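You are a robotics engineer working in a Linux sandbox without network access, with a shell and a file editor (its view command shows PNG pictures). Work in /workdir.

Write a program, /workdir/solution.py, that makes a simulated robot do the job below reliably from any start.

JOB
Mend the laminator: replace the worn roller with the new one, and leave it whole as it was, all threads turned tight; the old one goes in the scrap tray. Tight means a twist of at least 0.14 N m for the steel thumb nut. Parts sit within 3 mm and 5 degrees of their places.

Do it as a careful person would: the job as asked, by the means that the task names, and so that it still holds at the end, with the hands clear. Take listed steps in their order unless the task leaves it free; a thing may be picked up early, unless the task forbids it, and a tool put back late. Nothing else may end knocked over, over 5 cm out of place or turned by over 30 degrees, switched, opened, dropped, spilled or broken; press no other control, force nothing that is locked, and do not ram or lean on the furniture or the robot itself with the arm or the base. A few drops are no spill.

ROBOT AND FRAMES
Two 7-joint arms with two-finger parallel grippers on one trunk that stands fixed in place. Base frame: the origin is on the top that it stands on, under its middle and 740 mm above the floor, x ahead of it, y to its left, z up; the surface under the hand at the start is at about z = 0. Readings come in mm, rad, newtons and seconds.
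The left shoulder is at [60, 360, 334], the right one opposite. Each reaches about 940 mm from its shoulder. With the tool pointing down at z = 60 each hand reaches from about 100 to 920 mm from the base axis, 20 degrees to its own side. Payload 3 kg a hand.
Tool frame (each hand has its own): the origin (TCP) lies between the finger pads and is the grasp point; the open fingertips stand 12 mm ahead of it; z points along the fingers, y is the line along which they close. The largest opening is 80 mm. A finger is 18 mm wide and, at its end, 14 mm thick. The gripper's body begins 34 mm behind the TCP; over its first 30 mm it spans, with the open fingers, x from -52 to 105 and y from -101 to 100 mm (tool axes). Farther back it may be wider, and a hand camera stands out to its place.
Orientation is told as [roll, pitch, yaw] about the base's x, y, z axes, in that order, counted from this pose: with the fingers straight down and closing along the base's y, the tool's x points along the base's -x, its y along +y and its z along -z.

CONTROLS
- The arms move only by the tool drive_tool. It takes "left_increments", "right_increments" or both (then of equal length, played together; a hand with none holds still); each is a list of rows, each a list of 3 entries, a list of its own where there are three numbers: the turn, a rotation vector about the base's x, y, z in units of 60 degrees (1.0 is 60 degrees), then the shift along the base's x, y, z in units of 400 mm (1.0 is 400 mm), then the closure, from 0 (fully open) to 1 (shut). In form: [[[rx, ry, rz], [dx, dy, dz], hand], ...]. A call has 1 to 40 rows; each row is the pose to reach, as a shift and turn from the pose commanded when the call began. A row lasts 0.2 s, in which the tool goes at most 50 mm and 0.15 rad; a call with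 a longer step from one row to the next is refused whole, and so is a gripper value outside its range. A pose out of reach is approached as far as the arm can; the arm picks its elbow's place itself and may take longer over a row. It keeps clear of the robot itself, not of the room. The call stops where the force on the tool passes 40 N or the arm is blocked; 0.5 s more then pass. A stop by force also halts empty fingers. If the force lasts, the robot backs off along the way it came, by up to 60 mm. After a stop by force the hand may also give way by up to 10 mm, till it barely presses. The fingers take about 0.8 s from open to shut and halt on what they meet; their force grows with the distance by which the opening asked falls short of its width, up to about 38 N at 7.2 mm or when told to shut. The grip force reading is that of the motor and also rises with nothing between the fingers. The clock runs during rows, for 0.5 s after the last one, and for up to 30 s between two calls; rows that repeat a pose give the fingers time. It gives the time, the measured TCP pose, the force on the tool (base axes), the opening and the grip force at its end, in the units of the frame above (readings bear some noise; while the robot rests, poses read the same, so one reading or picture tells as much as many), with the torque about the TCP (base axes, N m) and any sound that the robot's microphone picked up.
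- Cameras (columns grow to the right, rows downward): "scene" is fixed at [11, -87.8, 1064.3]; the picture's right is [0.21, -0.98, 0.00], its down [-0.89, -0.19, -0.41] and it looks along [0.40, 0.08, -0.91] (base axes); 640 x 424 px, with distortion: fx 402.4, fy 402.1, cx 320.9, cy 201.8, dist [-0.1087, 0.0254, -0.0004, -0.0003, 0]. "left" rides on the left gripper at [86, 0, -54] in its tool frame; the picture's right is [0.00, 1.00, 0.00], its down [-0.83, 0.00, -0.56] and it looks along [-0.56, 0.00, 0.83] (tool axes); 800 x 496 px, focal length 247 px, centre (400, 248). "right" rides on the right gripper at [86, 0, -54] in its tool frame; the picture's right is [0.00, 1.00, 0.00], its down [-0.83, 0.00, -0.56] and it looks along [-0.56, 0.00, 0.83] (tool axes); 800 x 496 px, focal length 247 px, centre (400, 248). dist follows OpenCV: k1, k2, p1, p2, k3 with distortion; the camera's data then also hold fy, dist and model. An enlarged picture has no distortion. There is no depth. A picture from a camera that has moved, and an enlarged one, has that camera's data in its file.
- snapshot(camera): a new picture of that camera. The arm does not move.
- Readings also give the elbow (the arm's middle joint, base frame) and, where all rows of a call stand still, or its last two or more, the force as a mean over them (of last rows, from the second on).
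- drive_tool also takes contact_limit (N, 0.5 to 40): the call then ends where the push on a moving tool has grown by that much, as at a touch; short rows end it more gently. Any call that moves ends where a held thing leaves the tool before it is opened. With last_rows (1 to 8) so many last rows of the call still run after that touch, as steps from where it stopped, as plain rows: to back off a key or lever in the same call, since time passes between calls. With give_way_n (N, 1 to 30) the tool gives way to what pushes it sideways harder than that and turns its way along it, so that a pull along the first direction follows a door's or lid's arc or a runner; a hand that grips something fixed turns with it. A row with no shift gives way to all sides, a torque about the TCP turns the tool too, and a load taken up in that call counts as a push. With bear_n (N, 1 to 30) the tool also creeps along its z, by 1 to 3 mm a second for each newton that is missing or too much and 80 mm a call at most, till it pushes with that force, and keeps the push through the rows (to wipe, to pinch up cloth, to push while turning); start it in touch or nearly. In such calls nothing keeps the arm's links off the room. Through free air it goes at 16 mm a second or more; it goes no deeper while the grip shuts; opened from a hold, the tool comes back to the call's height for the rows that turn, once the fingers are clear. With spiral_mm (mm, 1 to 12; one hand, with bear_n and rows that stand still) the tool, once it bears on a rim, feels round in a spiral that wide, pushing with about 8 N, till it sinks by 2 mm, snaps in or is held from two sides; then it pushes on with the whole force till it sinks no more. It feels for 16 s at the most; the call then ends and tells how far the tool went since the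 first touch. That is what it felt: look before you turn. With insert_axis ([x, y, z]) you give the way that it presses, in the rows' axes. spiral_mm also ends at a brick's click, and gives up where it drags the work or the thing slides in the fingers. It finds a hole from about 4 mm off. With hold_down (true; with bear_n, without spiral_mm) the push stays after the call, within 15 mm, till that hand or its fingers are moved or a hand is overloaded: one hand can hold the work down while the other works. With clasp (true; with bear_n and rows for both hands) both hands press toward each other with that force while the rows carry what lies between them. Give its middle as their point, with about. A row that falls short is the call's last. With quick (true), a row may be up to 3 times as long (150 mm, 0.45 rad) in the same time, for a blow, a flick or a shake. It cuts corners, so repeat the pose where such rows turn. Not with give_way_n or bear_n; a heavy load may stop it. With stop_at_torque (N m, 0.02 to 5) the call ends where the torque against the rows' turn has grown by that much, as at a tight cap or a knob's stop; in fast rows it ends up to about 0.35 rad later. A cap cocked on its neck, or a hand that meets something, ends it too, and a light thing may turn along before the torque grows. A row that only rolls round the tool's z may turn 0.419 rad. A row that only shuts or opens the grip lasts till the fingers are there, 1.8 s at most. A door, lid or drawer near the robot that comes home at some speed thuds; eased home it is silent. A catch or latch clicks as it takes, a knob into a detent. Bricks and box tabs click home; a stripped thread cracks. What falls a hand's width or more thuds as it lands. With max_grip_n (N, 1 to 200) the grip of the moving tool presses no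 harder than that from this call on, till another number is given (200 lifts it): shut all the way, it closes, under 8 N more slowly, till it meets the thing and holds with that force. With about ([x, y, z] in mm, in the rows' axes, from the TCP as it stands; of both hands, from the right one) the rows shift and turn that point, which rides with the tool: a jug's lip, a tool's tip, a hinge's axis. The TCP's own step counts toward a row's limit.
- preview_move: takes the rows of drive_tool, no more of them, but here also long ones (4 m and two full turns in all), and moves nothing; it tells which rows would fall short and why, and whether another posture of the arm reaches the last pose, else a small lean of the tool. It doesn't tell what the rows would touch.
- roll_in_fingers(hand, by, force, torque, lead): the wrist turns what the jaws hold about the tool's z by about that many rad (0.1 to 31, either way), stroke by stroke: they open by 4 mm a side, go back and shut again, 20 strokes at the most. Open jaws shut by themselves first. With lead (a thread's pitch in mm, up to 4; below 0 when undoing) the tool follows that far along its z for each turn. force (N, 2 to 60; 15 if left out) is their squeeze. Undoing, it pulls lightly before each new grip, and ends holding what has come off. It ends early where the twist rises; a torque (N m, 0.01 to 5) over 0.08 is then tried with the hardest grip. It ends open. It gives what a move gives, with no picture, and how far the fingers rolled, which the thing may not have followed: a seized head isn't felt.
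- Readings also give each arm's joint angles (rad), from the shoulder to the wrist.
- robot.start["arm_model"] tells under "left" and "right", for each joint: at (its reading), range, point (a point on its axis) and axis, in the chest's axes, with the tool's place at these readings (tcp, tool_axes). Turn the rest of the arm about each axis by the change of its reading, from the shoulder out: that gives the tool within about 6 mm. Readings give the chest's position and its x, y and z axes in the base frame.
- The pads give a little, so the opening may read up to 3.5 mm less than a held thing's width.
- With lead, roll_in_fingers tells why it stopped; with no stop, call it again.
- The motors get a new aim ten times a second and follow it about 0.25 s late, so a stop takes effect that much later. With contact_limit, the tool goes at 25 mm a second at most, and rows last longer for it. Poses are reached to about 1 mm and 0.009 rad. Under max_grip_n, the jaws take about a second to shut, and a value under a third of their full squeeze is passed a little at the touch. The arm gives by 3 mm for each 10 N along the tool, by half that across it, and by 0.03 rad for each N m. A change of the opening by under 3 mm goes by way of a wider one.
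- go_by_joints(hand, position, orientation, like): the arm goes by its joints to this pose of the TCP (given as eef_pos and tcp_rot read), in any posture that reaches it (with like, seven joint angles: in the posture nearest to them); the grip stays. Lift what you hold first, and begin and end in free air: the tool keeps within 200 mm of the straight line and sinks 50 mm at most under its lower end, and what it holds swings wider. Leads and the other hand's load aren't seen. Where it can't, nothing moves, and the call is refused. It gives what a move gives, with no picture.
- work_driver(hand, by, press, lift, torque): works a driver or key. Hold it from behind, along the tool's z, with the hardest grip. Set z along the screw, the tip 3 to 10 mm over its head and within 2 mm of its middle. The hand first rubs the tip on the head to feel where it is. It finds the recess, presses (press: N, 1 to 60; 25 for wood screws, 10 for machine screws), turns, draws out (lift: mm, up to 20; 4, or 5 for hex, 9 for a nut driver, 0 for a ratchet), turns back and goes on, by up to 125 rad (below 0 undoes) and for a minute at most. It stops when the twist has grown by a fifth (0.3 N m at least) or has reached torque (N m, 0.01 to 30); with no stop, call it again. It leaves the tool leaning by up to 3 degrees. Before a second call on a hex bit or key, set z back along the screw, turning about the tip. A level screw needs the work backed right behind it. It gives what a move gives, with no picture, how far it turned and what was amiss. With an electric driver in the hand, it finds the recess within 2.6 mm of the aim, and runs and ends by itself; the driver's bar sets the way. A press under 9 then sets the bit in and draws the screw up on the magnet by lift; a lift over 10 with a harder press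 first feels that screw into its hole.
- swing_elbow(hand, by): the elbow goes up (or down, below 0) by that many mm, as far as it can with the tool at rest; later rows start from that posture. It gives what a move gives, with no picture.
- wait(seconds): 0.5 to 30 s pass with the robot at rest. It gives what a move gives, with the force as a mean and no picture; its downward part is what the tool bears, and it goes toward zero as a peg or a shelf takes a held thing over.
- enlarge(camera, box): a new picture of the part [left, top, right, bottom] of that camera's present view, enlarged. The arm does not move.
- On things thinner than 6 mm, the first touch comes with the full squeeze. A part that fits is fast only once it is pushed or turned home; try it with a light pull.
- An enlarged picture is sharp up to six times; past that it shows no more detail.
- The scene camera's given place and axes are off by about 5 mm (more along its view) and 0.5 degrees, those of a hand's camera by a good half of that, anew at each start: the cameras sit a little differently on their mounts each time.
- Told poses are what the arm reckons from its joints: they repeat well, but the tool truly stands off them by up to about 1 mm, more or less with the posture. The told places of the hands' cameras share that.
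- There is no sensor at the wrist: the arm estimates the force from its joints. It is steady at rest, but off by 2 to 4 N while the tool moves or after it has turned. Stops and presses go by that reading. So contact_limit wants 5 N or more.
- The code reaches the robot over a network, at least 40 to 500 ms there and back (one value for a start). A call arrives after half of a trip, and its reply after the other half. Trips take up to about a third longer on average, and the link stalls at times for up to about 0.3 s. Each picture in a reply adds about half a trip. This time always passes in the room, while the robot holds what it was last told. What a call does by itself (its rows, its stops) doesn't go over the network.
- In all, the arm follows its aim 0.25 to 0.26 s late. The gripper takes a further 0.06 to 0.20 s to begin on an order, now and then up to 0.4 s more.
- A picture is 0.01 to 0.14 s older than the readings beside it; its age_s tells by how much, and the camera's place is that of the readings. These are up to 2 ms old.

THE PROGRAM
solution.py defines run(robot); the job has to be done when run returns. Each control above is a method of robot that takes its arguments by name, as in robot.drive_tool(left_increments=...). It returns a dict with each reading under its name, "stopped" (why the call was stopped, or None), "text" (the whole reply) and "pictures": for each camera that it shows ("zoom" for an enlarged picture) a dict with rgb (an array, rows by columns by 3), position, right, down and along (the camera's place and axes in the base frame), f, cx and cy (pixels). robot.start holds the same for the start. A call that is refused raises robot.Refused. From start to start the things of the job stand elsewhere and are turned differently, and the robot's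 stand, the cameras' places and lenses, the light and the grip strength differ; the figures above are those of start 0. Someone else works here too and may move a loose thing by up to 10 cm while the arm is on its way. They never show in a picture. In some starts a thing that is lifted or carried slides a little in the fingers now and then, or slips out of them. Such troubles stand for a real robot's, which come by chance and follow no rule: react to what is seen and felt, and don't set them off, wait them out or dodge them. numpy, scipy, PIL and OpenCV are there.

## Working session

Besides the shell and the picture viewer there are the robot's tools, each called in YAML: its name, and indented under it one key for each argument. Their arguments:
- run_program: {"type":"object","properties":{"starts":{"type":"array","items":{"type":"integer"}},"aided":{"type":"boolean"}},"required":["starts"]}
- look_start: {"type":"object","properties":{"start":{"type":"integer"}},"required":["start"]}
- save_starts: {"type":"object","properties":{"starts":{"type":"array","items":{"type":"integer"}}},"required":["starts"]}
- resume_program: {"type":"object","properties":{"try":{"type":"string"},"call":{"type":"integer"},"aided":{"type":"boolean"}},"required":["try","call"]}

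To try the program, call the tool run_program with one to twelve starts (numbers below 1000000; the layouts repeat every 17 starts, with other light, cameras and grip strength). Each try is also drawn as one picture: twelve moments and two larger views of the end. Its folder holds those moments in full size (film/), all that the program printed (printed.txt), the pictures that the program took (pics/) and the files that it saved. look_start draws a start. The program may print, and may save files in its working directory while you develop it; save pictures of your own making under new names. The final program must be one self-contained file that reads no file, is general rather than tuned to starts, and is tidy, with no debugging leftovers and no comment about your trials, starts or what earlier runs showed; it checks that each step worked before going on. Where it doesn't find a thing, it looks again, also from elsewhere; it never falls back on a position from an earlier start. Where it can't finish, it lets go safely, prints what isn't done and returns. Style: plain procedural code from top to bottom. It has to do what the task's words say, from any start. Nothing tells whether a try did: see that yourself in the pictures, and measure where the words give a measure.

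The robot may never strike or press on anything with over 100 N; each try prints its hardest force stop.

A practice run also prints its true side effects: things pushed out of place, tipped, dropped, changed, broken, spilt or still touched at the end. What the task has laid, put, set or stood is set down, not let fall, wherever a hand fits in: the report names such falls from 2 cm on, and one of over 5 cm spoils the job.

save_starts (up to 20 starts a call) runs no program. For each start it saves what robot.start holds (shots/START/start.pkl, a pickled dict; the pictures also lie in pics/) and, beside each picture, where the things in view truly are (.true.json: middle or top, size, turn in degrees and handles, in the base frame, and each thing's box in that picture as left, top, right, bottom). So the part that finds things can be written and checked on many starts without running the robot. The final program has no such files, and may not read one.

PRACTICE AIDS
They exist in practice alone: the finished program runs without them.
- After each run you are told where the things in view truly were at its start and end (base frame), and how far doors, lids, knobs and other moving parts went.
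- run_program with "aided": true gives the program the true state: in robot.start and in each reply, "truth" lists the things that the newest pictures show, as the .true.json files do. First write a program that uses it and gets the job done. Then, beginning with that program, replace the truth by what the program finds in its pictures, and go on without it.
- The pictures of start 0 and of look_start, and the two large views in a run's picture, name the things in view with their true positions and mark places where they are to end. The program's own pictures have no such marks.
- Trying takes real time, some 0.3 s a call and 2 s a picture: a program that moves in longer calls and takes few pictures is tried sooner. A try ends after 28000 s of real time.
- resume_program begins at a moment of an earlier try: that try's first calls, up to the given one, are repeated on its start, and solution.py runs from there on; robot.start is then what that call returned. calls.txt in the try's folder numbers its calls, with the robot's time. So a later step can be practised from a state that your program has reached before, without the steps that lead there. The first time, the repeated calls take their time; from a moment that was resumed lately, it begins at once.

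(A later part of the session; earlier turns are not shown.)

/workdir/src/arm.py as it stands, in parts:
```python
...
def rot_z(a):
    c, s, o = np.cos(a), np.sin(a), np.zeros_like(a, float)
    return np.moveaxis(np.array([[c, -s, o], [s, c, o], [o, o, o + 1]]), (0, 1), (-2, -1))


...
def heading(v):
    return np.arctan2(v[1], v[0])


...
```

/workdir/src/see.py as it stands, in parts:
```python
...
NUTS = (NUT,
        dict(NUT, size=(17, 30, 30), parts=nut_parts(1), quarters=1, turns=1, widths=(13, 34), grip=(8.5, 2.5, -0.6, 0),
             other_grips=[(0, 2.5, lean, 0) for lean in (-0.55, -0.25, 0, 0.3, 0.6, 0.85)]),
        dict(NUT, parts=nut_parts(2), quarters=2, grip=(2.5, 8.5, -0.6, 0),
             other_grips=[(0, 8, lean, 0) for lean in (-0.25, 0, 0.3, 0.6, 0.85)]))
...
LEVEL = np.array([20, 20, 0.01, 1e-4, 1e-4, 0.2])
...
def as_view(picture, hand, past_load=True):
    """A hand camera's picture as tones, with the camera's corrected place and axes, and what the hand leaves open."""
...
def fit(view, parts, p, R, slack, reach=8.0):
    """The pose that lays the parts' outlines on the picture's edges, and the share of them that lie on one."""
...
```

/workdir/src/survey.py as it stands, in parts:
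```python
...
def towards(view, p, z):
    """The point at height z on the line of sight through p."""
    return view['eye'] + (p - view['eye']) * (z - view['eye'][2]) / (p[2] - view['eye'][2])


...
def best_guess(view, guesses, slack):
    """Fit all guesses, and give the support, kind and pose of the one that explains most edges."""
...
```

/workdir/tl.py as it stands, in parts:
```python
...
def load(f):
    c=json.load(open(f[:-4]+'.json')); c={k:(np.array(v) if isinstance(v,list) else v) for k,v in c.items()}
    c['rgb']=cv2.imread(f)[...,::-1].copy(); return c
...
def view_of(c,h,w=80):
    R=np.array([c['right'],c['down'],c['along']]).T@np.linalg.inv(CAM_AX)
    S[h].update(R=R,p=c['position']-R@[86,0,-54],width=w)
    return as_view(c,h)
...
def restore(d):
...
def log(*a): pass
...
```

run_program:
  starts: [142,143,144,145,146,147,148,149,150,151,152,153]

```text
start 142: the program ran to its end; ended at 1329 s after 325 calls; force stops 0; side effects: none; picture: runs/037_start142/film.png
truly, at the start (base frame, mm): roller middle [449.0, -271.0, 19.0], turned -38.0 degrees; pressure bar middle [319.0, 20.0, 101.0], turned -90.0 degrees; steel thumb nut middle [319.0, 118.0, 117.0], turned -90.0 degrees; steel thumb nut middle [319.0, -78.0, 117.0], turned -90.0 degrees; worn roller middle [319.0, 20.0, 75.0], turned -90.0 degrees; scrap top [314.0, 338.0, 4.0], turned -81.0 degrees; leaflet middle [583.0, 58.0, 133.0], turned -107.0 degrees
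truly, at the end (base frame, mm): roller middle [319.0, 19.0, 75.0], turned 90.0 degrees; pressure bar middle [318.0, 21.0, 101.0], turned -90.0 degrees; steel thumb nut middle [319.0, 118.0, 117.0], turned 89.0 degrees; steel thumb nut middle [319.0, -78.0, 117.0], turned -76.0 degrees; worn roller middle [316.0, 323.0, 23.0], turned 85.0 degrees; scrap top [314.0, 339.0, 4.0], turned -81.0 degrees
Done.

start 143: the program ran to its end; ended at 1809 s after 544 calls; force stops 0; side effects: none; picture: runs/037_start143/film.png
truly, at the start (base frame, mm): roller middle [434.0, -286.0, 19.0], turned 51.0 degrees; pressure bar middle [319.0, -30.0, 101.0], turned -90.0 degrees; steel thumb nut middle [319.0, 68.0, 117.0], turned -90.0 degrees; steel thumb nut middle [319.0, -128.0, 117.0], turned -90.0 degrees; worn roller middle [319.0, -30.0, 75.0], turned -90.0 degrees; scrap top [261.0, 275.0, 4.0], turned -78.0 degrees; leaflet middle [526.0, 80.0, 133.0], turned -100.0 degrees; scrap tray middle [261.0, 275.0, 18.0], turned -78.0 degrees
truly, at the end (base frame, mm): roller middle [319.0, -31.0, 75.0], turned 90.0 degrees; pressure bar middle [319.0, -30.0, 101.0], turned -90.0 degrees; steel thumb nut middle [319.0, 68.0, 117.0], turned 119.0 degrees; steel thumb nut middle [319.0, -128.0, 117.0], turned 10.0 degrees; worn roller middle [265.0, 260.0, 23.0], turned -78.0 degrees; scrap top [261.0, 275.0, 4.0], turned -78.0 degrees
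Trying again: the left hand fell short: stopped in row 4 (left hand): the held thing left the tool; the commanded pose is now the measured one
Trying again: the first nut is not where it was
Trying again: the right hand fell short: stopped in row 8 (right hand): the held thing left the tool; the commanded pose is now the measured one
Trying again: the first nut is not between the fingers
Trying again: the first nut is not between the fingers
Done.

start 144: the program ran to its end; ended at 1165 s after 319 calls; force stops 0; side effects: none; picture: runs/037_start144/film.png
truly, at the start (base frame, mm): roller middle [422.0, -224.0, 19.0], turned -130.0 degrees; pressure bar middle [319.0, 70.0, 101.0], turned -90.0 degrees; steel thumb nut middle [319.0, 168.0, 117.0], turned -90.0 degrees; steel thumb nut middle [319.0, -28.0, 117.0], turned -90.0 degrees; worn roller middle [319.0, 70.0, 75.0], turned -90.0 degrees; scrap top [261.0, 347.0, 4.0], turned -93.0 degrees; leaflet middle [524.0, 177.0, 133.0], turned -98.0 degrees; scrap tray middle [261.0, 347.0, 18.0], turned -93.0 degrees
truly, at the end (base frame, mm): roller middle [319.0, 69.0, 75.0], turned -90.0 degrees; pressure bar middle [319.0, 71.0, 101.0], turned -90.0 degrees; steel thumb nut middle [319.0, 168.0, 117.0], turned -136.0 degrees; steel thumb nut middle [319.0, -28.0, 117.0], turned -93.0 degrees; worn roller middle [258.0, 329.0, 23.0], turned 101.0 degrees; scrap top [261.0, 347.0, 4.0], turned -93.0 degrees
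Done.

start 145: the program ran to its end; ended at 1477 s after 402 calls; force stops 0; side effects: none; picture: runs/037_start145/film.png
truly, at the start (base frame, mm): roller middle [228.0, -471.0, 19.0], turned 140.0 degrees; pressure bar middle [319.0, -230.0, 101.0], turned -90.0 degrees; steel thumb nut middle [319.0, -132.0, 117.0], turned -90.0 degrees; steel thumb nut middle [319.0, -328.0, 117.0], turned -90.0 degrees; worn roller middle [319.0, -230.0, 75.0], turned -90.0 degrees; scrap top [240.0, 42.0, 4.0], turned -79.0 degrees; leaflet middle [634.0, -337.0, 133.0], turned -91.0 degrees; scrap tray middle [240.0, 42.0, 18.0], turned -79.0 degrees
truly, at the end (base frame, mm): roller middle [319.0, -229.0, 75.0], turned 90.0 degrees; pressure bar middle [319.0, -229.0, 101.0], turned -90.0 degrees; steel thumb nut middle [319.0, -132.0, 117.0], turned 113.0 degrees; steel thumb nut middle [319.0, -328.0, 117.0], turned -46.0 degrees; worn roller middle [243.0, 26.0, 23.0], turned -79.0 degrees; scrap top [240.0, 42.0, 4.0], turned -79.0 degrees
Trying again: the second nut was not brought down
Trying again: the worn roller was not brought down
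Trying again: the right hand fell short: stopped in row 8 (right hand): the held thing left the tool; the commanded pose is now the measured one
Done.

start 146: the program ran to its end; ended at 1271 s after 362 calls; force stops 0; side effects: none; picture: runs/037_start146/film.png
truly, at the start (base frame, mm): roller middle [295.0, -401.0, 19.0], turned -83.0 degrees; pressure bar middle [319.0, -130.0, 101.0], turned -90.0 degrees; steel thumb nut middle [319.0, -32.0, 117.0], turned -90.0 degrees; steel thumb nut middle [319.0, -228.0, 117.0], turned -90.0 degrees; worn roller middle [319.0, -130.0, 75.0], turned -90.0 degrees; scrap top [403.0, 151.0, 4.0], turned -90.0 degrees; scrap tray middle [403.0, 151.0, 18.0], turned -90.0 degrees; leaflet middle [588.0, -259.0, 133.0], turned -78.0 degrees
truly, at the end (base frame, mm): roller middle [319.0, -131.0, 75.0], turned 90.0 degrees; pressure bar middle [320.0, -129.0, 101.0], turned -90.0 degrees; steel thumb nut middle [319.0, -32.0, 117.0], turned 79.0 degrees; steel thumb nut middle [319.0, -228.0, 117.0], turned -16.0 degrees; worn roller middle [404.0, 135.0, 23.0], turned -90.0 degrees; scrap top [403.0, 151.0, 4.0], turned -90.0 degrees
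Done.

start 147: the program ran to its end; ended at 1253 s after 349 calls; force stops 0; side effects: none; picture: runs/037_start147/film.png
truly, at the start (base frame, mm): roller middle [197.0, -73.0, 19.0], turned 106.0 degrees; pressure bar middle [319.0, -130.0, 101.0], turned -90.0 degrees; steel thumb nut middle [319.0, -32.0, 117.0], turned -90.0 degrees; steel thumb nut middle [319.0, -228.0, 117.0], turned -90.0 degrees; worn roller middle [319.0, -130.0, 75.0], turned -90.0 degrees; scrap top [250.0, 155.0, 4.0], turned -54.0 degrees; leaflet middle [620.0, -61.0, 133.0], turned -97.0 degrees
truly, at the end (base frame, mm): roller middle [319.0, -130.0, 75.0], turned -90.0 degrees; pressure bar middle [319.0, -129.0, 101.0], turned -90.0 degrees; steel thumb nut middle [319.0, -32.0, 117.0], turned 44.0 degrees; steel thumb nut middle [319.0, -228.0, 117.0], turned 123.0 degrees; worn roller middle [258.0, 141.0, 23.0], turned -54.0 degrees; scrap top [250.0, 156.0, 4.0], turned -54.0 degrees
Done.

start 148: the program ran to its end; ended at 1345 s after 387 calls; force stops 0; side effects: none; picture: runs/037_start148/film.png
truly, at the start (base frame, mm): roller middle [212.0, -525.0, 19.0], turned 18.0 degrees; pressure bar middle [319.0, -230.0, 101.0], turned -90.0 degrees; steel thumb nut middle [319.0, -132.0, 117.0], turned -90.0 degrees; steel thumb nut middle [319.0, -328.0, 117.0], turned -90.0 degrees; worn roller middle [319.0, -230.0, 75.0], turned -90.0 degrees; scrap top [213.0, -13.0, 4.0], turned -124.0 degrees; leaflet middle [602.0, -276.0, 133.0], turned -73.0 degrees
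truly, at the end (base frame, mm): roller middle [319.0, -230.0, 75.0], turned 90.0 degrees; pressure bar middle [319.0, -229.0, 101.0], turned -91.0 degrees; steel thumb nut middle [319.0, -132.0, 117.0], turned -2.0 degrees; steel thumb nut middle [319.0, -328.0, 117.0], turned -120.0 degrees; worn roller middle [221.0, 3.0, 23.0], turned -124.0 degrees; scrap top [213.0, -13.0, 4.0], turned -124.0 degrees
Trying again: the bar was not brought down
Trying again: the right hand fell short: stopped in row 9 (right hand): the held thing left the tool; the commanded pose is now the measured one
Done.

start 149: the program ran to its end; ended at 1280 s after 329 calls; force stops 0; side effects: none; picture: runs/037_start149/film.png
truly, at the start (base frame, mm): roller middle [382.0, -363.0, 19.0], turned -20.0 degrees; pressure bar middle [319.0, -130.0, 101.0], turned -90.0 degrees; steel thumb nut middle [319.0, -32.0, 117.0], turned -90.0 degrees; steel thumb nut middle [319.0, -228.0, 117.0], turned -90.0 degrees; worn roller middle [319.0, -130.0, 75.0], turned -90.0 degrees; scrap top [219.0, 150.0, 4.0], turned -91.0 degrees; leaflet middle [537.0, -66.0, 133.0], turned -75.0 degrees
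truly, at the end (base frame, mm): roller middle [319.0, -130.0, 75.0], turned 90.0 degrees; pressure bar middle [319.0, -130.0, 101.0], turned -91.0 degrees; steel thumb nut middle [319.0, -32.0, 117.0], turned 74.0 degrees; steel thumb nut middle [319.0, -228.0, 117.0], turned 153.0 degrees; worn roller middle [219.0, 167.0, 23.0], turned -90.0 degrees; scrap top [219.0, 151.0, 4.0], turned -91.0 degrees
Done.

start 150: the program ran to its end; ended at 1340 s after 335 calls; force stops 0; side effects: none; picture: runs/037_start150/film.png
truly, at the start (base frame, mm): roller middle [298.0, -491.0, 19.0], turned 135.0 degrees; pressure bar middle [319.0, -130.0, 101.0], turned -90.0 degrees; steel thumb nut middle [319.0, -32.0, 117.0], turned -90.0 degrees; steel thumb nut middle [319.0, -228.0, 117.0], turned -90.0 degrees; worn roller middle [319.0, -130.0, 75.0], turned -90.0 degrees; scrap top [184.0, 143.0, 4.0], turned -105.0 degrees; leaflet middle [536.0, -130.0, 133.0], turned -75.0 degrees
truly, at the end (base frame, mm): roller middle [319.0, -131.0, 75.0], turned 90.0 degrees; pressure bar middle [318.0, -130.0, 101.0], turned -90.0 degrees; steel thumb nut middle [319.0, -32.0, 117.0], turned 104.0 degrees; steel thumb nut middle [319.0, -228.0, 117.0], turned 10.0 degrees; worn roller middle [189.0, 157.0, 23.0], turned -105.0 degrees; scrap top [184.0, 143.0, 4.0], turned -105.0 degrees
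Done.

start 151: the program ran to its end; ended at 1253 s after 357 calls; force stops 0; side effects: none; picture: runs/037_start151/film.png
truly, at the start (base frame, mm): roller middle [341.0, -396.0, 19.0], turned -58.0 degrees; pressure bar middle [319.0, -30.0, 101.0], turned -90.0 degrees; steel thumb nut middle [319.0, 68.0, 117.0], turned -90.0 degrees; steel thumb nut middle [319.0, -128.0, 117.0], turned -90.0 degrees; worn roller middle [319.0, -30.0, 75.0], turned -90.0 degrees; scrap top [268.0, 236.0, 4.0], turned -73.0 degrees; leaflet middle [551.0, 10.0, 133.0], turned -105.0 degrees
truly, at the end (base frame, mm): roller middle [319.0, -30.0, 75.0], turned -90.0 degrees; pressure bar middle [319.0, -30.0, 101.0], turned -90.0 degrees; steel thumb nut middle [319.0, 68.0, 117.0], turned -31.0 degrees; steel thumb nut middle [319.0, -128.0, 117.0], turned -40.0 degrees; worn roller middle [272.0, 221.0, 23.0], turned -74.0 degrees; scrap top [268.0, 237.0, 4.0], turned -73.0 degrees
Trying again: the first nut is not between the fingers
Done.

start 152: the program ran to its end; ended at 1339 s after 348 calls; force stops 0; side effects: none; picture: runs/037_start152/film.png
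truly, at the start (base frame, mm): roller middle [340.0, -419.0, 19.0], turned -50.0 degrees; pressure bar middle [319.0, -130.0, 101.0], turned -90.0 degrees; steel thumb nut middle [319.0, -32.0, 117.0], turned -90.0 degrees; steel thumb nut middle [319.0, -228.0, 117.0], turned -90.0 degrees; worn roller middle [319.0, -130.0, 75.0], turned -90.0 degrees; scrap top [175.0, 128.0, 4.0], turned -75.0 degrees; leaflet middle [623.0, -182.0, 133.0], turned -94.0 degrees
truly, at the end (base frame, mm): roller middle [319.0, -130.0, 75.0], turned -90.0 degrees; pressure bar middle [318.0, -129.0, 101.0], turned -90.0 degrees; steel thumb nut middle [319.0, -32.0, 117.0], turned 43.0 degrees; steel thumb nut middle [319.0, -228.0, 117.0], turned -16.0 degrees; worn roller middle [169.0, 145.0, 23.0], turned -75.0 degrees; scrap top [175.0, 128.0, 4.0], turned -75.0 degrees
Trying again: the left arm was stopped on its way: stopped (left hand): the held thing left the tool; the commanded pose is now the measured one
Done.

start 153: the program ran to its end; ended at 1186 s after 312 calls; force stops 0; side effects: none; picture: runs/037_start153/film.png
truly, at the start (base frame, mm): roller middle [291.0, -353.0, 19.0], turned -47.0 degrees; pressure bar middle [319.0, -80.0, 101.0], turned -90.0 degrees; steel thumb nut middle [319.0, 18.0, 117.0], turned -90.0 degrees; steel thumb nut middle [319.0, -178.0, 117.0], turned -90.0 degrees; worn roller middle [319.0, -80.0, 75.0], turned -90.0 degrees; scrap top [226.0, 176.0, 4.0], turned -113.0 degrees; leaflet middle [637.0, -111.0, 133.0], turned -98.0 degrees
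truly, at the end (base frame, mm): roller middle [319.0, -80.0, 75.0], turned 90.0 degrees; pressure bar middle [318.0, -79.0, 101.0], turned -90.0 degrees; steel thumb nut middle [319.0, 18.0, 117.0], turned 13.0 degrees; steel thumb nut middle [319.0, -178.0, 117.0], turned 74.0 degrees; worn roller middle [218.0, 158.0, 23.0], turned -113.0 degrees; scrap top [226.0, 176.0, 4.0], turned -113.0 degrees
Done.
```

View /workdir/runs/037_start143/film.png

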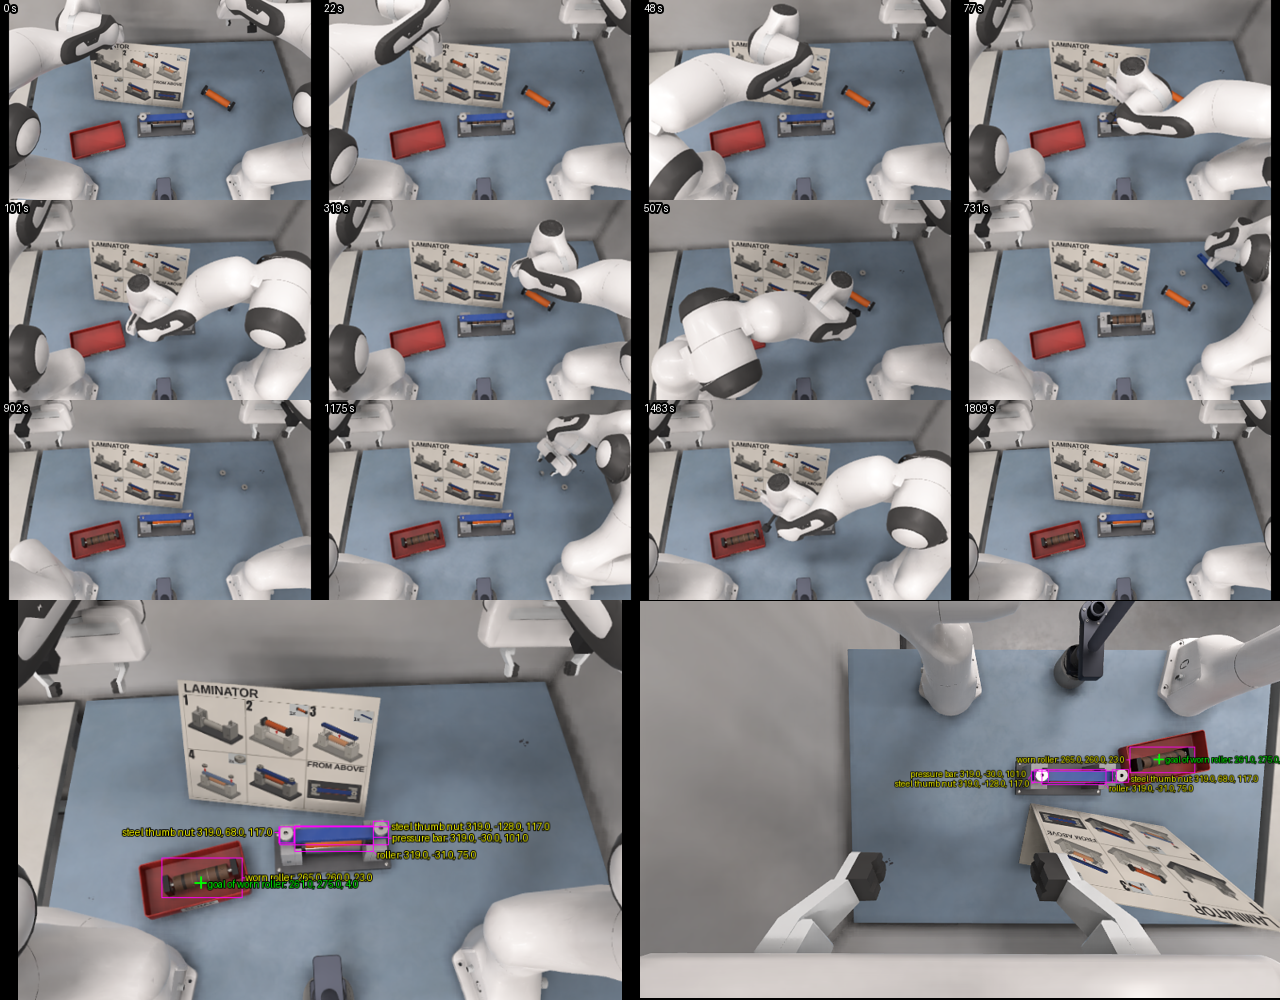

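```bash
cd /workdir; ls runs/037_start143 runs/037_start143/film; head -c 600 runs/037_start143/calls.txt; cat runs/037_start143/printed.txt | cut -c1-160; df -h /workdir | tail -1
```

```text
runs/037_start143:
calls.txt
film
film.png
pics
printed.txt
solution.py

runs/037_start143/film:
00_0s.png
01_22s.png
02_48s.png
03_77s.png
04_101s.png
05_319s.png
06_507s.png
07_731s.png
08_902s.png
09_1175s.png
10_1463s.png
11_1809s.png
1 1.5 s drive_tool
2 3.5 s go_by_joints
3 5.0 s go_by_joints
4 6.0 s drive_tool
5 8.0 s go_by_joints
6 9.7 s go_by_joints
7 9.9 s snapshot
8 10.2 s snapshot
9 10.6 s snapshot
10 10.9 s snapshot
11 12.8 s snapshot
12 13.1 s snapshot
13 15.3 s enlarge
14 17.2 s enlarge
15 21.9 s go_by_joints
16 23.5 s go_by_joints
17 25.1 s go_by_joints
18 25.3 s snapshot
19 27.8 s go_by_joints
20 29.8 s go_by_joints
21 30.0 s snapshot
22 32.8 s go_by_joints
23 35.1 s go_by_joints
24 37.5 s go_by_joints
25 37.7 s snapshot
26 40.1 s go_by_joints
27 41.9 s go_by_joints
28 42.1 s snapshot
29 48.1 s go_by_joints
30 Trying again: the left hand fell short: stopped in row 4 (left hand): the held thing left the tool; the commanded pose is now the measured one
Trying again: the first nut is not where it was
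Trying again: the right hand fell short: stopped in row 8 (right hand): the held thing left the tool; the commanded pose is now the measured one
Trying again: the first nut is not between the fingers
Trying again: the first nut is not between the fingers
Done.
/dev/vda        252G  8.3G   73G  11% /
```

```bash
cd /workdir; cat > t56.py <<'E'
import glob,json,os,sys,cv2,numpy as np
for d in sys.argv[1:]:
    fs=sorted(glob.glob(d+'/pics/*.png'),key=lambda f:int(os.path.basename(f).split('_')[0]))
    o=[]
    for f in fs:
        c=json.load(open(f[:-4]+'.json'))
        if 'zoom' not in f and 'scene' not in f and c['position'][2]<110: o.append((os.path.basename(f)[:-4],np.round(c['position']).astype(int).tolist()))
    print(d,o)
E
python3 t56.py runs/037_start143 runs/037_start151
```

```text
runs/037_start143 [('240_right', [384, -346, 89]), ('268_right', [508, -553, 69]), ('317_right', [565, -402, 70]), ('333_right', [657, -557, 85]), ('337_right', [657, -556, 14]), ('366_left', [432, -291, 46]), ('386_left', [432, -292, 45]), ('405_right', [435, -296, 19]), ('411_right', [619, -425, 91]), ('417_right', [616, -423, 91]), ('470_right', [520, -235, 86]), ('474_right', [523, -234, 14]), ('504_right', [490, -337, 70]), ('551_right', [402, -432, 70])]
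runs/037_start151 [('225_right', [381, -463, 89]), ('258_right', [560, -494, 70]), ('288_right', [437, -371, 70]), ('307_right', [497, -397, 71]), ('355_left', [237, -134, 68])]
```

```bash
cd /workdir; python3 - <<'E'
import glob,cv2,numpy as np,os
d='runs/037_start143/pics/'
print([os.path.basename(f) for f in sorted(glob.glob(d+'*.png')) if 395<=int(os.path.basename(f)[:3])<=420 or 460<=int(os.path.basename(f)[:3])<=510])
ims=[cv2.imread(d+n+'.png')[:400,150:650] for n in ('405_right','411_right','417_right','470_right','474_right','504_right')]
d='runs/037_start151/pics/'
ims+=[cv2.imread(d+n+'.png')[:400,150:650] for n in ('258_right','288_right','307_right')]
cv2.imwrite('m.png',np.vstack([np.hstack(ims[k:k+3]) for k in (0,3,6)]))
E
```

```text
['395_right.png', '396_zoom.png', '401_right.png', '402_zoom.png', '405_right.png', '411_right.png', '417_right.png', '418_zoom.png', '419_zoom.png', '420_zoom.png', '460_zoom.png', '463_right.png', '464_zoom.png', '470_right.png', '471_zoom.png', '474_right.png', '483_right.png', '489_right.png', '490_zoom.png', '494_left.png', '495_right.png', '496_zoom.png', '500_right.png', '501_zoom.png', '504_right.png']
```

View /workdir/m.png

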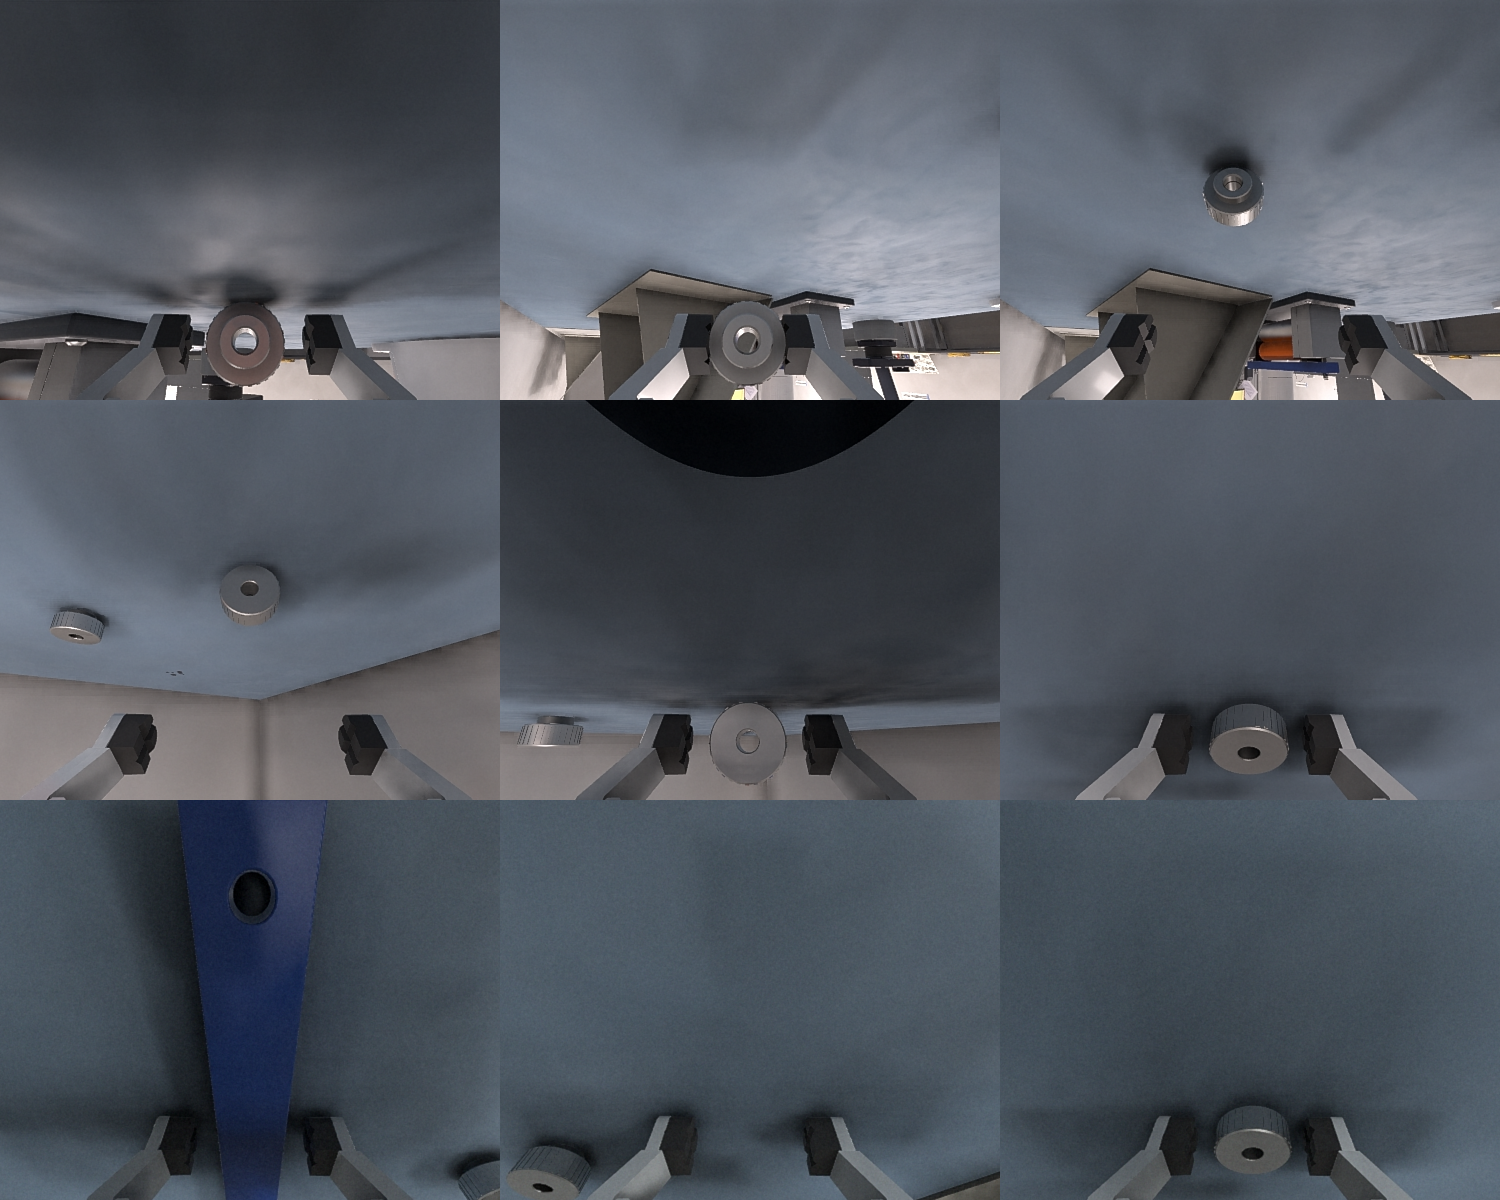

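```bash
cd /workdir; python3 - <<'E'
import glob,cv2,numpy as np,os,json
d='runs/037_start143/pics/'
fs=[f for f in sorted(glob.glob(d+'*.png')) if 417<=int(os.path.basename(f)[:3])<=464 and 'zoom' not in f]
ims=[]
for f in fs:
    c=json.load(open(f[:-4]+'.json')); print(os.path.basename(f),np.round(c['position']),np.round(c['along'],2))
    if c['position'][2]<300:
        im=cv2.imread(f)[:400,150:650].copy(); cv2.putText(im,os.path.basename(f),(5,20),0,.6,(0,255,255),2); ims.append(im)
while len(ims)%3: ims.append(0*ims[0])
cv2.imwrite('m.png',np.vstack([np.hstack(ims[k:k+3]) for k in range(0,len(ims),3)]))
E
```

```text
417_right.png [ 616. -423.   91.] [-0.45  0.79 -0.41]
426_left.png [355. 330. 611.] [ 0.04  0.   -1.  ]
427_right.png [ 355. -331.  612.] [ 0.05  0.   -1.  ]
449_right.png [ 516. -325.  417.] [ 0.15  0.   -0.99]
463_right.png [ 423. -222.  417.] [ 0.07  0.13 -0.99]
```

View /workdir/m.png

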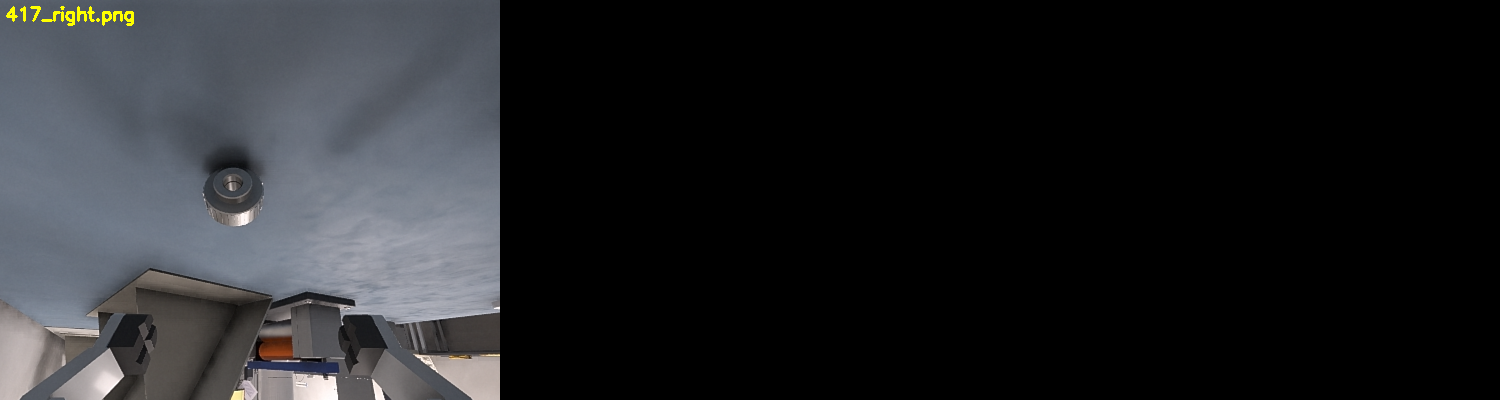

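```bash
cd /workdir; python3 - <<'E'
import glob,cv2,numpy as np,os,json
d='runs/037_start143/pics/'
fs=[f for f in sorted(glob.glob(d+'*.png')) if 340<=int(os.path.basename(f)[:3])<=405]
print([os.path.basename(f)[:-4] for f in fs])
ims=[]
for f in fs:
    c=json.load(open(f[:-4]+'.json'))
    if c['position'][2]<300 and 'zoom' not in f:
        print(os.path.basename(f),np.round(c['position']),np.round(c['along'],2))
        im=cv2.imread(f)[:400,150:650].copy(); cv2.putText(im,os.path.basename(f),(5,20),0,.6,(0,255,255),2); ims.append(im)
while len(ims)%3: ims.append(0*ims[0])
cv2.imwrite('m.png',np.vstack([np.hstack(ims[k:k+3]) for k in range(0,len(ims),3)]))
E
```

```text
['343_right', '350_right', '351_zoom', '355_left', '356_right', '357_zoom', '362_left', '363_zoom', '366_left', '375_left', '376_right', '377_zoom', '382_left', '383_zoom', '386_left', '394_left', '395_right', '396_zoom', '401_right', '402_zoom', '405_right']
343_right.png [ 349. -231.  276.] [-0.26  0.15 -0.95]
350_right.png [ 350. -231.  276.] [-0.25  0.15 -0.96]
362_left.png [ 433. -290.  204.] [-0.66  0.36 -0.66]
366_left.png [ 432. -291.   46.] [-0.65  0.36 -0.66]
382_left.png [ 432. -291.  205.] [-0.66  0.36 -0.66]
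386_left.png [ 432. -292.   45.] [-0.65  0.37 -0.66]
401_right.png [ 437. -294.  176.] [-0.8   0.43 -0.41]
405_right.png [ 435. -296.   19.] [-0.79  0.45 -0.41]
```

View /workdir/m.png

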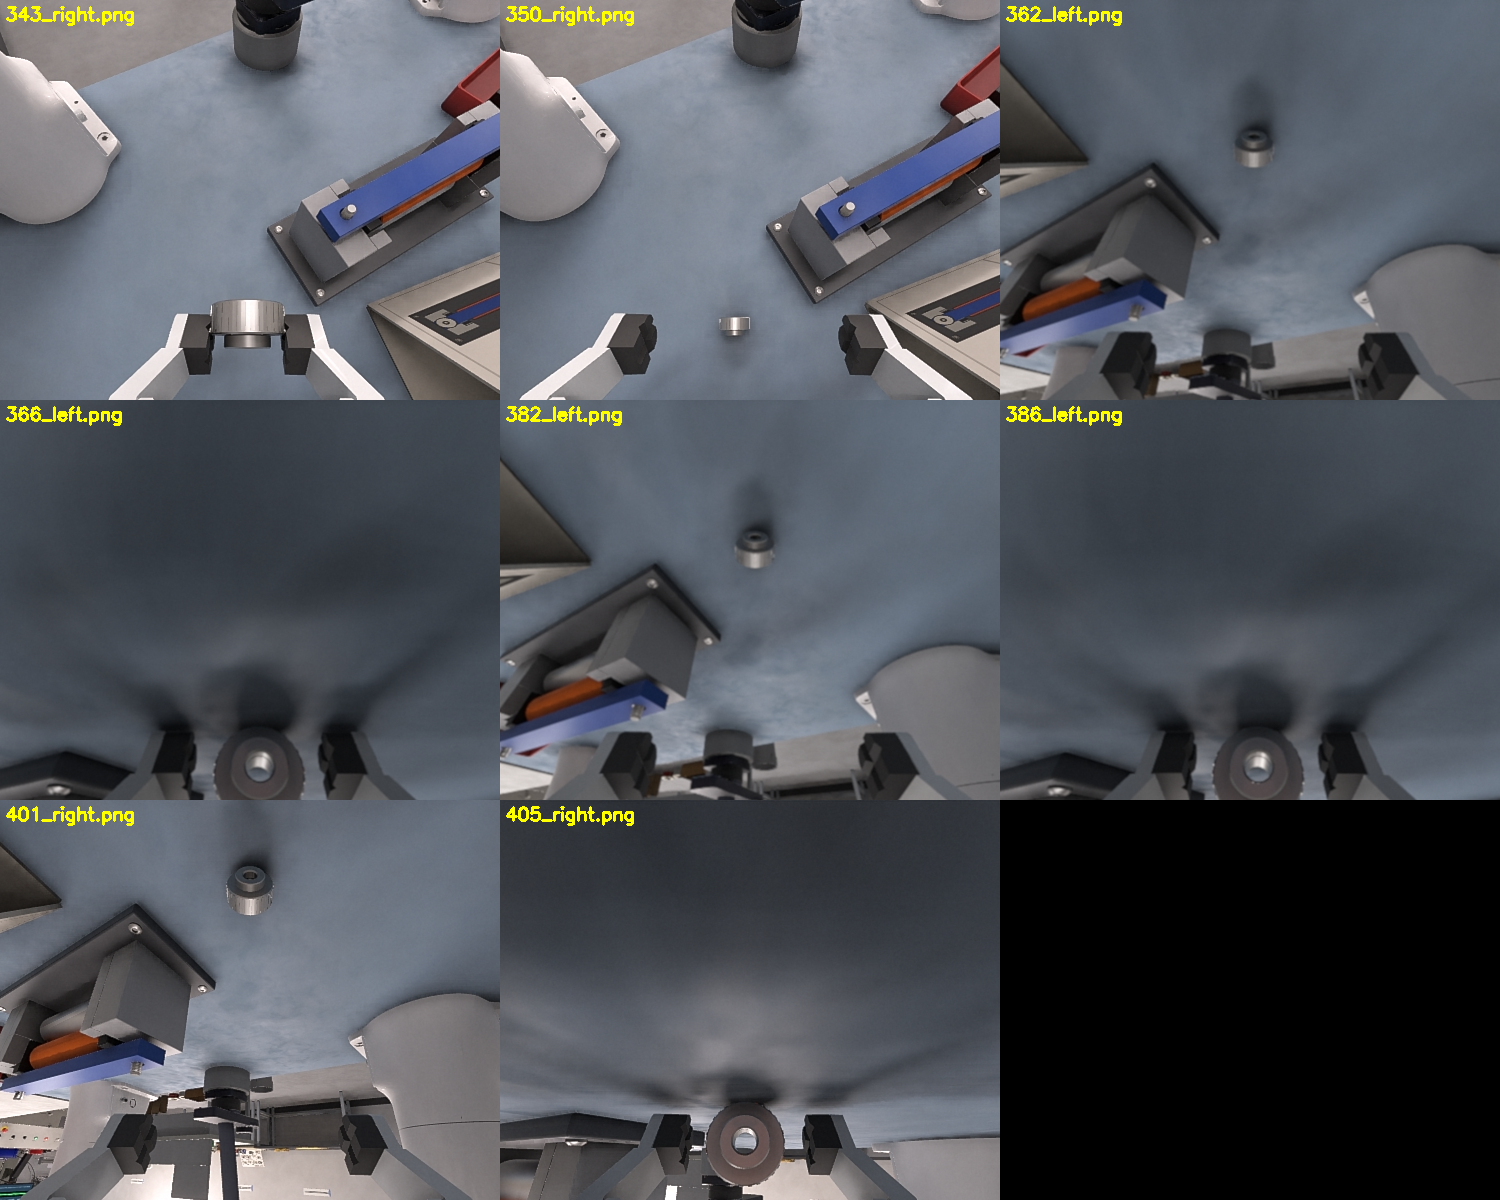

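```bash
cd /workdir; python3 - <<'E'
import glob,os,json,numpy as np
ab=dict(drive_tool='d',go_by_joints='g',snapshot='S',enlarge='e',wait='W',roll_in_fingers='R')
for s in (145,148):
    L=[l.split() for l in open(f'runs/037_start{s}/calls.txt')]
    o=''
    for l in L:
        o+=ab[l[3]]
        if l[3]=='wait': o+='[%s]\n'%l[0] if True else ''
    print(s,o.replace('\n',' '))
    print([os.path.basename(f)[:-4] for f in sorted(glob.glob(f'runs/037_start{s}/pics/*.png')) if 'zoom' not in f])
E
```

```text
145 dggdggSSSSSSeegggSggSggSggggSggggggSggSgggSggSgggSSeeSSgggddSdRSdRSdRSddddddddggSdddddSeW[89] gggSSggggddSdRSdRSdRdddggSddW[118] dddgggSSeW[128] SSgggdddddggSdddddSW[148] gggSSgggdddddgggSSSddW[170] dggSdddddSggSSeggSddSdddggSSSdddddSW[206] gggSSeggSeddSdddW[223] dddggSSeggSeddSdddggggSdddddSeW[254] gggSSegggSddSdddgggSddddddSW[282] ggSSegggSddSdddggSddddddSW[308] gggSSegggSeddSdddggSddddSdRSdRSdRdW[343] dW[345] dW[347] dddSW[352] gggSSegggSeddSdddggSddddSdRSdRSdRdW[387] dW[389] dddSW[394] ggggSSeW[402] 
['000_left', '000_right', '000_scene', '009_left', '010_right', '011_left', '012_right', '013_left', '014_right', '022_left', '026_left', '030_left', '037_left', '046_right', '050_right', '056_right', '059_right', '066_left', '067_right', '070_left', '072_right', '080_left', '084_left', '088_left', '092_left', '104_left', '110_left', '117_left', '118_right', '125_left', '130_left', '134_left', '143_left', '153_left', '154_right', '158_left', '159_right', '170_left', '177_left', '182_left', '183_right', '196_left', '197_right', '198_left', '205_left', '211_left', '214_left', '215_right', '220_left', '223_left', '229_left', '230_right', '231_left', '237_left', '243_left', '244_right', '248_right', '252_right', '262_left', '263_right', '268_right', '272_right', '280_right',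 '286_right', '293_left', '294_right', '299_left', '302_left', '309_left', '317_left', '321_left', '322_right', '327_left', '330_left', '336_left', '344_left', '349_left', '350_right', '355_left', '359_left', '365_left', '371_left', '375_left', '379_left', '391_left', '396_left', '397_right', '403_left', '407_left', '413_left', '418_left', '422_left', '425_left', '436_left', '442_left', '443_right']
148 dggdggSSSSSSeegggSggSggSggggSggggggSggSgggSgggSgggSSeeSSgggddSdRSdRSdRSddddddddgggSdddddSeW[91] gggSSggggddSdRSdRSdRdddgggSdddddSeW[126] ggggSSgggdddddggSddW[146] dddgggSSeeW[157] SSggggdddddggSSSdddddSeW[181] ggggSSegggSeddSdddW[200] dddggSSegggSeddSdddgggggggSdddddSeW[235] gggSSegggSddSdddgggSddddddSW[263] gggSSegggSddSdddggggSddddddSW[292] gggSSegggSeddSdddggSddddSdRSdRSdRdW[327] dW[329] dddSW[334] gggSSegggggSeddSdddgggSddddSdRSdRSdRdW[372] dW[374] dddSW[379] ggggSSeW[387] 
['000_left', '000_right', '000_scene', '008_left', '009_right', '010_left', '011_right', '012_left', '014_right', '021_left', '025_left', '029_left', '035_left', '044_right', '048_right', '053_right', '058_right', '063_left', '064_right', '068_left', '069_right', '077_left', '081_left', '085_left', '089_left', '102_left', '108_left', '115_left', '116_right', '123_left', '127_left', '131_left', '141_left', '147_left', '155_left', '156_right', '167_left', '178_left', '179_right', '183_left', '184_right', '197_left', '198_right', '199_left', '205_left', '212_left', '213_right', '219_right', '223_right', '233_left', '234_right', '239_right', '244_right', '255_right', '261_right', '267_left', '268_right', '274_left', '277_left', '284_left', '291_left', '297_left', '298_right', '303_left', '306_left', '314_left', '322_left', '327_left', '328_right', '333_left', '337_left', '343_left', '348_left', '353_left',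 '357_left', '367_left', '372_left', '373_right', '380_left', '385_left', '392_left', '397_left', '401_left', '404_left', '415_left', '421_left', '422_right']
```

```bash
cd /workdir; python3 - <<'E'
import cv2,numpy as np
ims=[]
for s,n in ((145,'143_left'),(145,'153_left'),(145,'198_left'),(145,'205_left'),(148,'167_left'),(148,'178_left')):
    im=cv2.imread(f'runs/037_start{s}/pics/{n}.png')[:400,100:700].copy(); cv2.putText(im,f'{s} {n}',(5,20),0,.6,(0,255,255),2); ims.append(im)
cv2.imwrite('m.png',np.vstack([np.hstack(ims[k:k+2]) for k in (0,2,4)]))
E
sed -n '113,120p;166,172p' runs/037_start145/calls.txt; sed -n '142,148p' runs/037_start148/calls.txt
```

```text
113 618.7 s go_by_joints
114 620.9 s go_by_joints
115 621.4 s snapshot
116 623.0 s drive_tool
117 625.8 s drive_tool
118 627.3 s wait
119 628.5 s drive_tool
120 631.2 s drive_tool
166 720.0 s snapshot
167 720.9 s snapshot
168 722.3 s drive_tool
169 726.1 s drive_tool
170 727.5 s wait
171 729.5 s drive_tool
172 733.4 s go_by_joints
142 636.8 s go_by_joints
143 637.0 s snapshot
144 638.8 s drive_tool
145 642.1 s drive_tool
146 643.3 s wait
147 644.5 s drive_tool
148 646.2 s drive_tool
```

View /workdir/m.png

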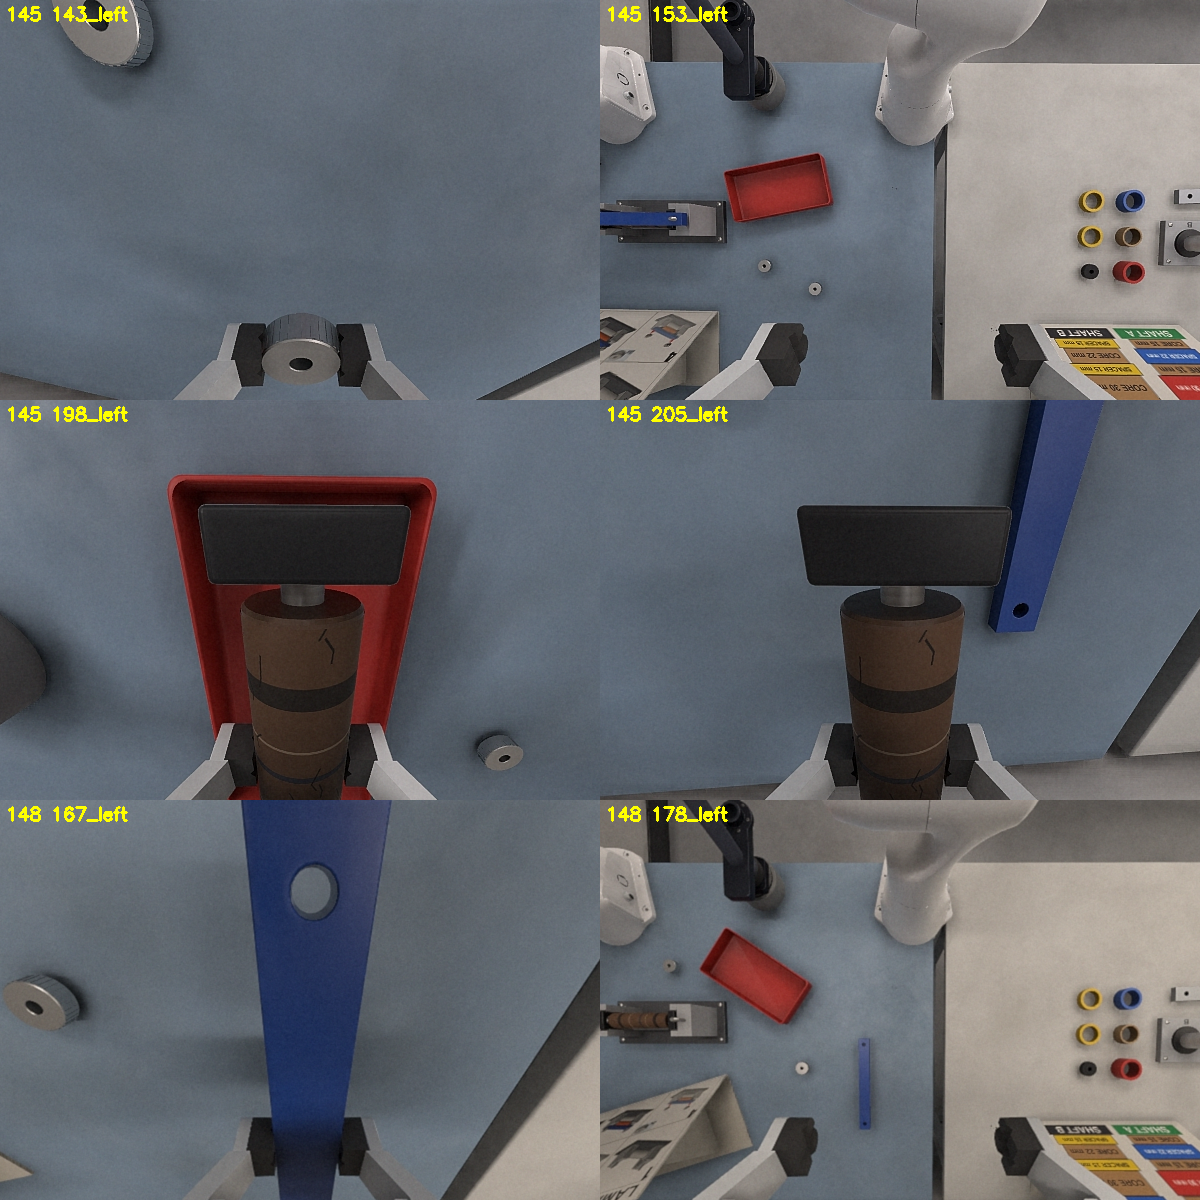

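```bash
cd /workdir; cat > t57.py <<'E'
from tl import *
d='runs/037_start143'; open(d+'/log.txt','a').close(); restore(d)
for a,b in (('363_zoom','366_left'),('383_zoom','386_left')):
    c0=load(f'{d}/pics/{a}.png'); c1=load(f'{d}/pics/{int(a[:3])-1}_left.png'); view_of(c1,'left'); v=as_view(c0,'left')
    p=towards(v,v['eye']+v['axes']@np.r_[(A(400,248)-v['centre'])/v['f'],1]*100,15)
    s,k,p,R=best_guess(v,[(NUTS[1],p,rot_z(k*np.pi/6)) for k in range(12)],LEVEL); print(s,k['quarters'],p.round(1),np.degrees(heading(R[:,0])).round(),R[2,0])
    c=load(f'{d}/pics/{b}.png'); v=view_of(c,'left',48)
    seen,_,sup=fit(v,k['parts'],p,R,LEVEL,6); print(sup,(seen-p).round(1))
E
python3 t57.py; grep -h "at grip" runs/03[3-6]*/log.txt | awk '{print $(NF>0?0:0)}' | grep -o "at grip [a-z]* [a-z]* *support [0-9.]*\|at grip bar support [0-9.]*" | awk '{print $NF}' | sort -n | head -30 | tr '\n' ' '; grep -h "at grip" runs/03[3-6]*/log.txt | wc -l; grep -h "at grip.*support 0\.[0-5]" runs/03[3-6]*/log.txt | cut -c1-110
```

```text
0.9279661016949152 1 [ 348.4 -244.5   15. ] -30.0 0.0
0.76953125 [-0.9  0.3  0. ]
0.885593220338983 1 [ 348.3 -244.8   15. ] -29.0 0.0
0.76171875 [-0.1  0.3  0. ]
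0.00 0.00 0.06 0.15 0.18 0.80 0.83 0.83 0.84 0.84 0.85 0.86 0.89 0.89 0.89 0.90 0.90 0.91 0.91 0.91 0.91 0.91 0.91 0.91 0.91 0.91 0.92 0.92 0.92 0.92 164
at grip first nut support 0.18 [438.11 204.83   8.5 ] [6.1  5.45 0.  ] |T 
at grip second nut support 0.06 [515.51 194.57   8.5 ] [10.69 10.74  0.  ] |T 
at grip first nut support 0.15 [451.9  187.48   8.5 ] [-5.68 -3.79 -0.  ] |T 
at grip bar support 0.00 [511.82 398.16   7.  ] [ 0.5 -0.5  0. ] |T 
at grip new roller support 0.00 [ 305.63 -399.88   18.99] [ 0.5 -3.   0. ] |T 
```

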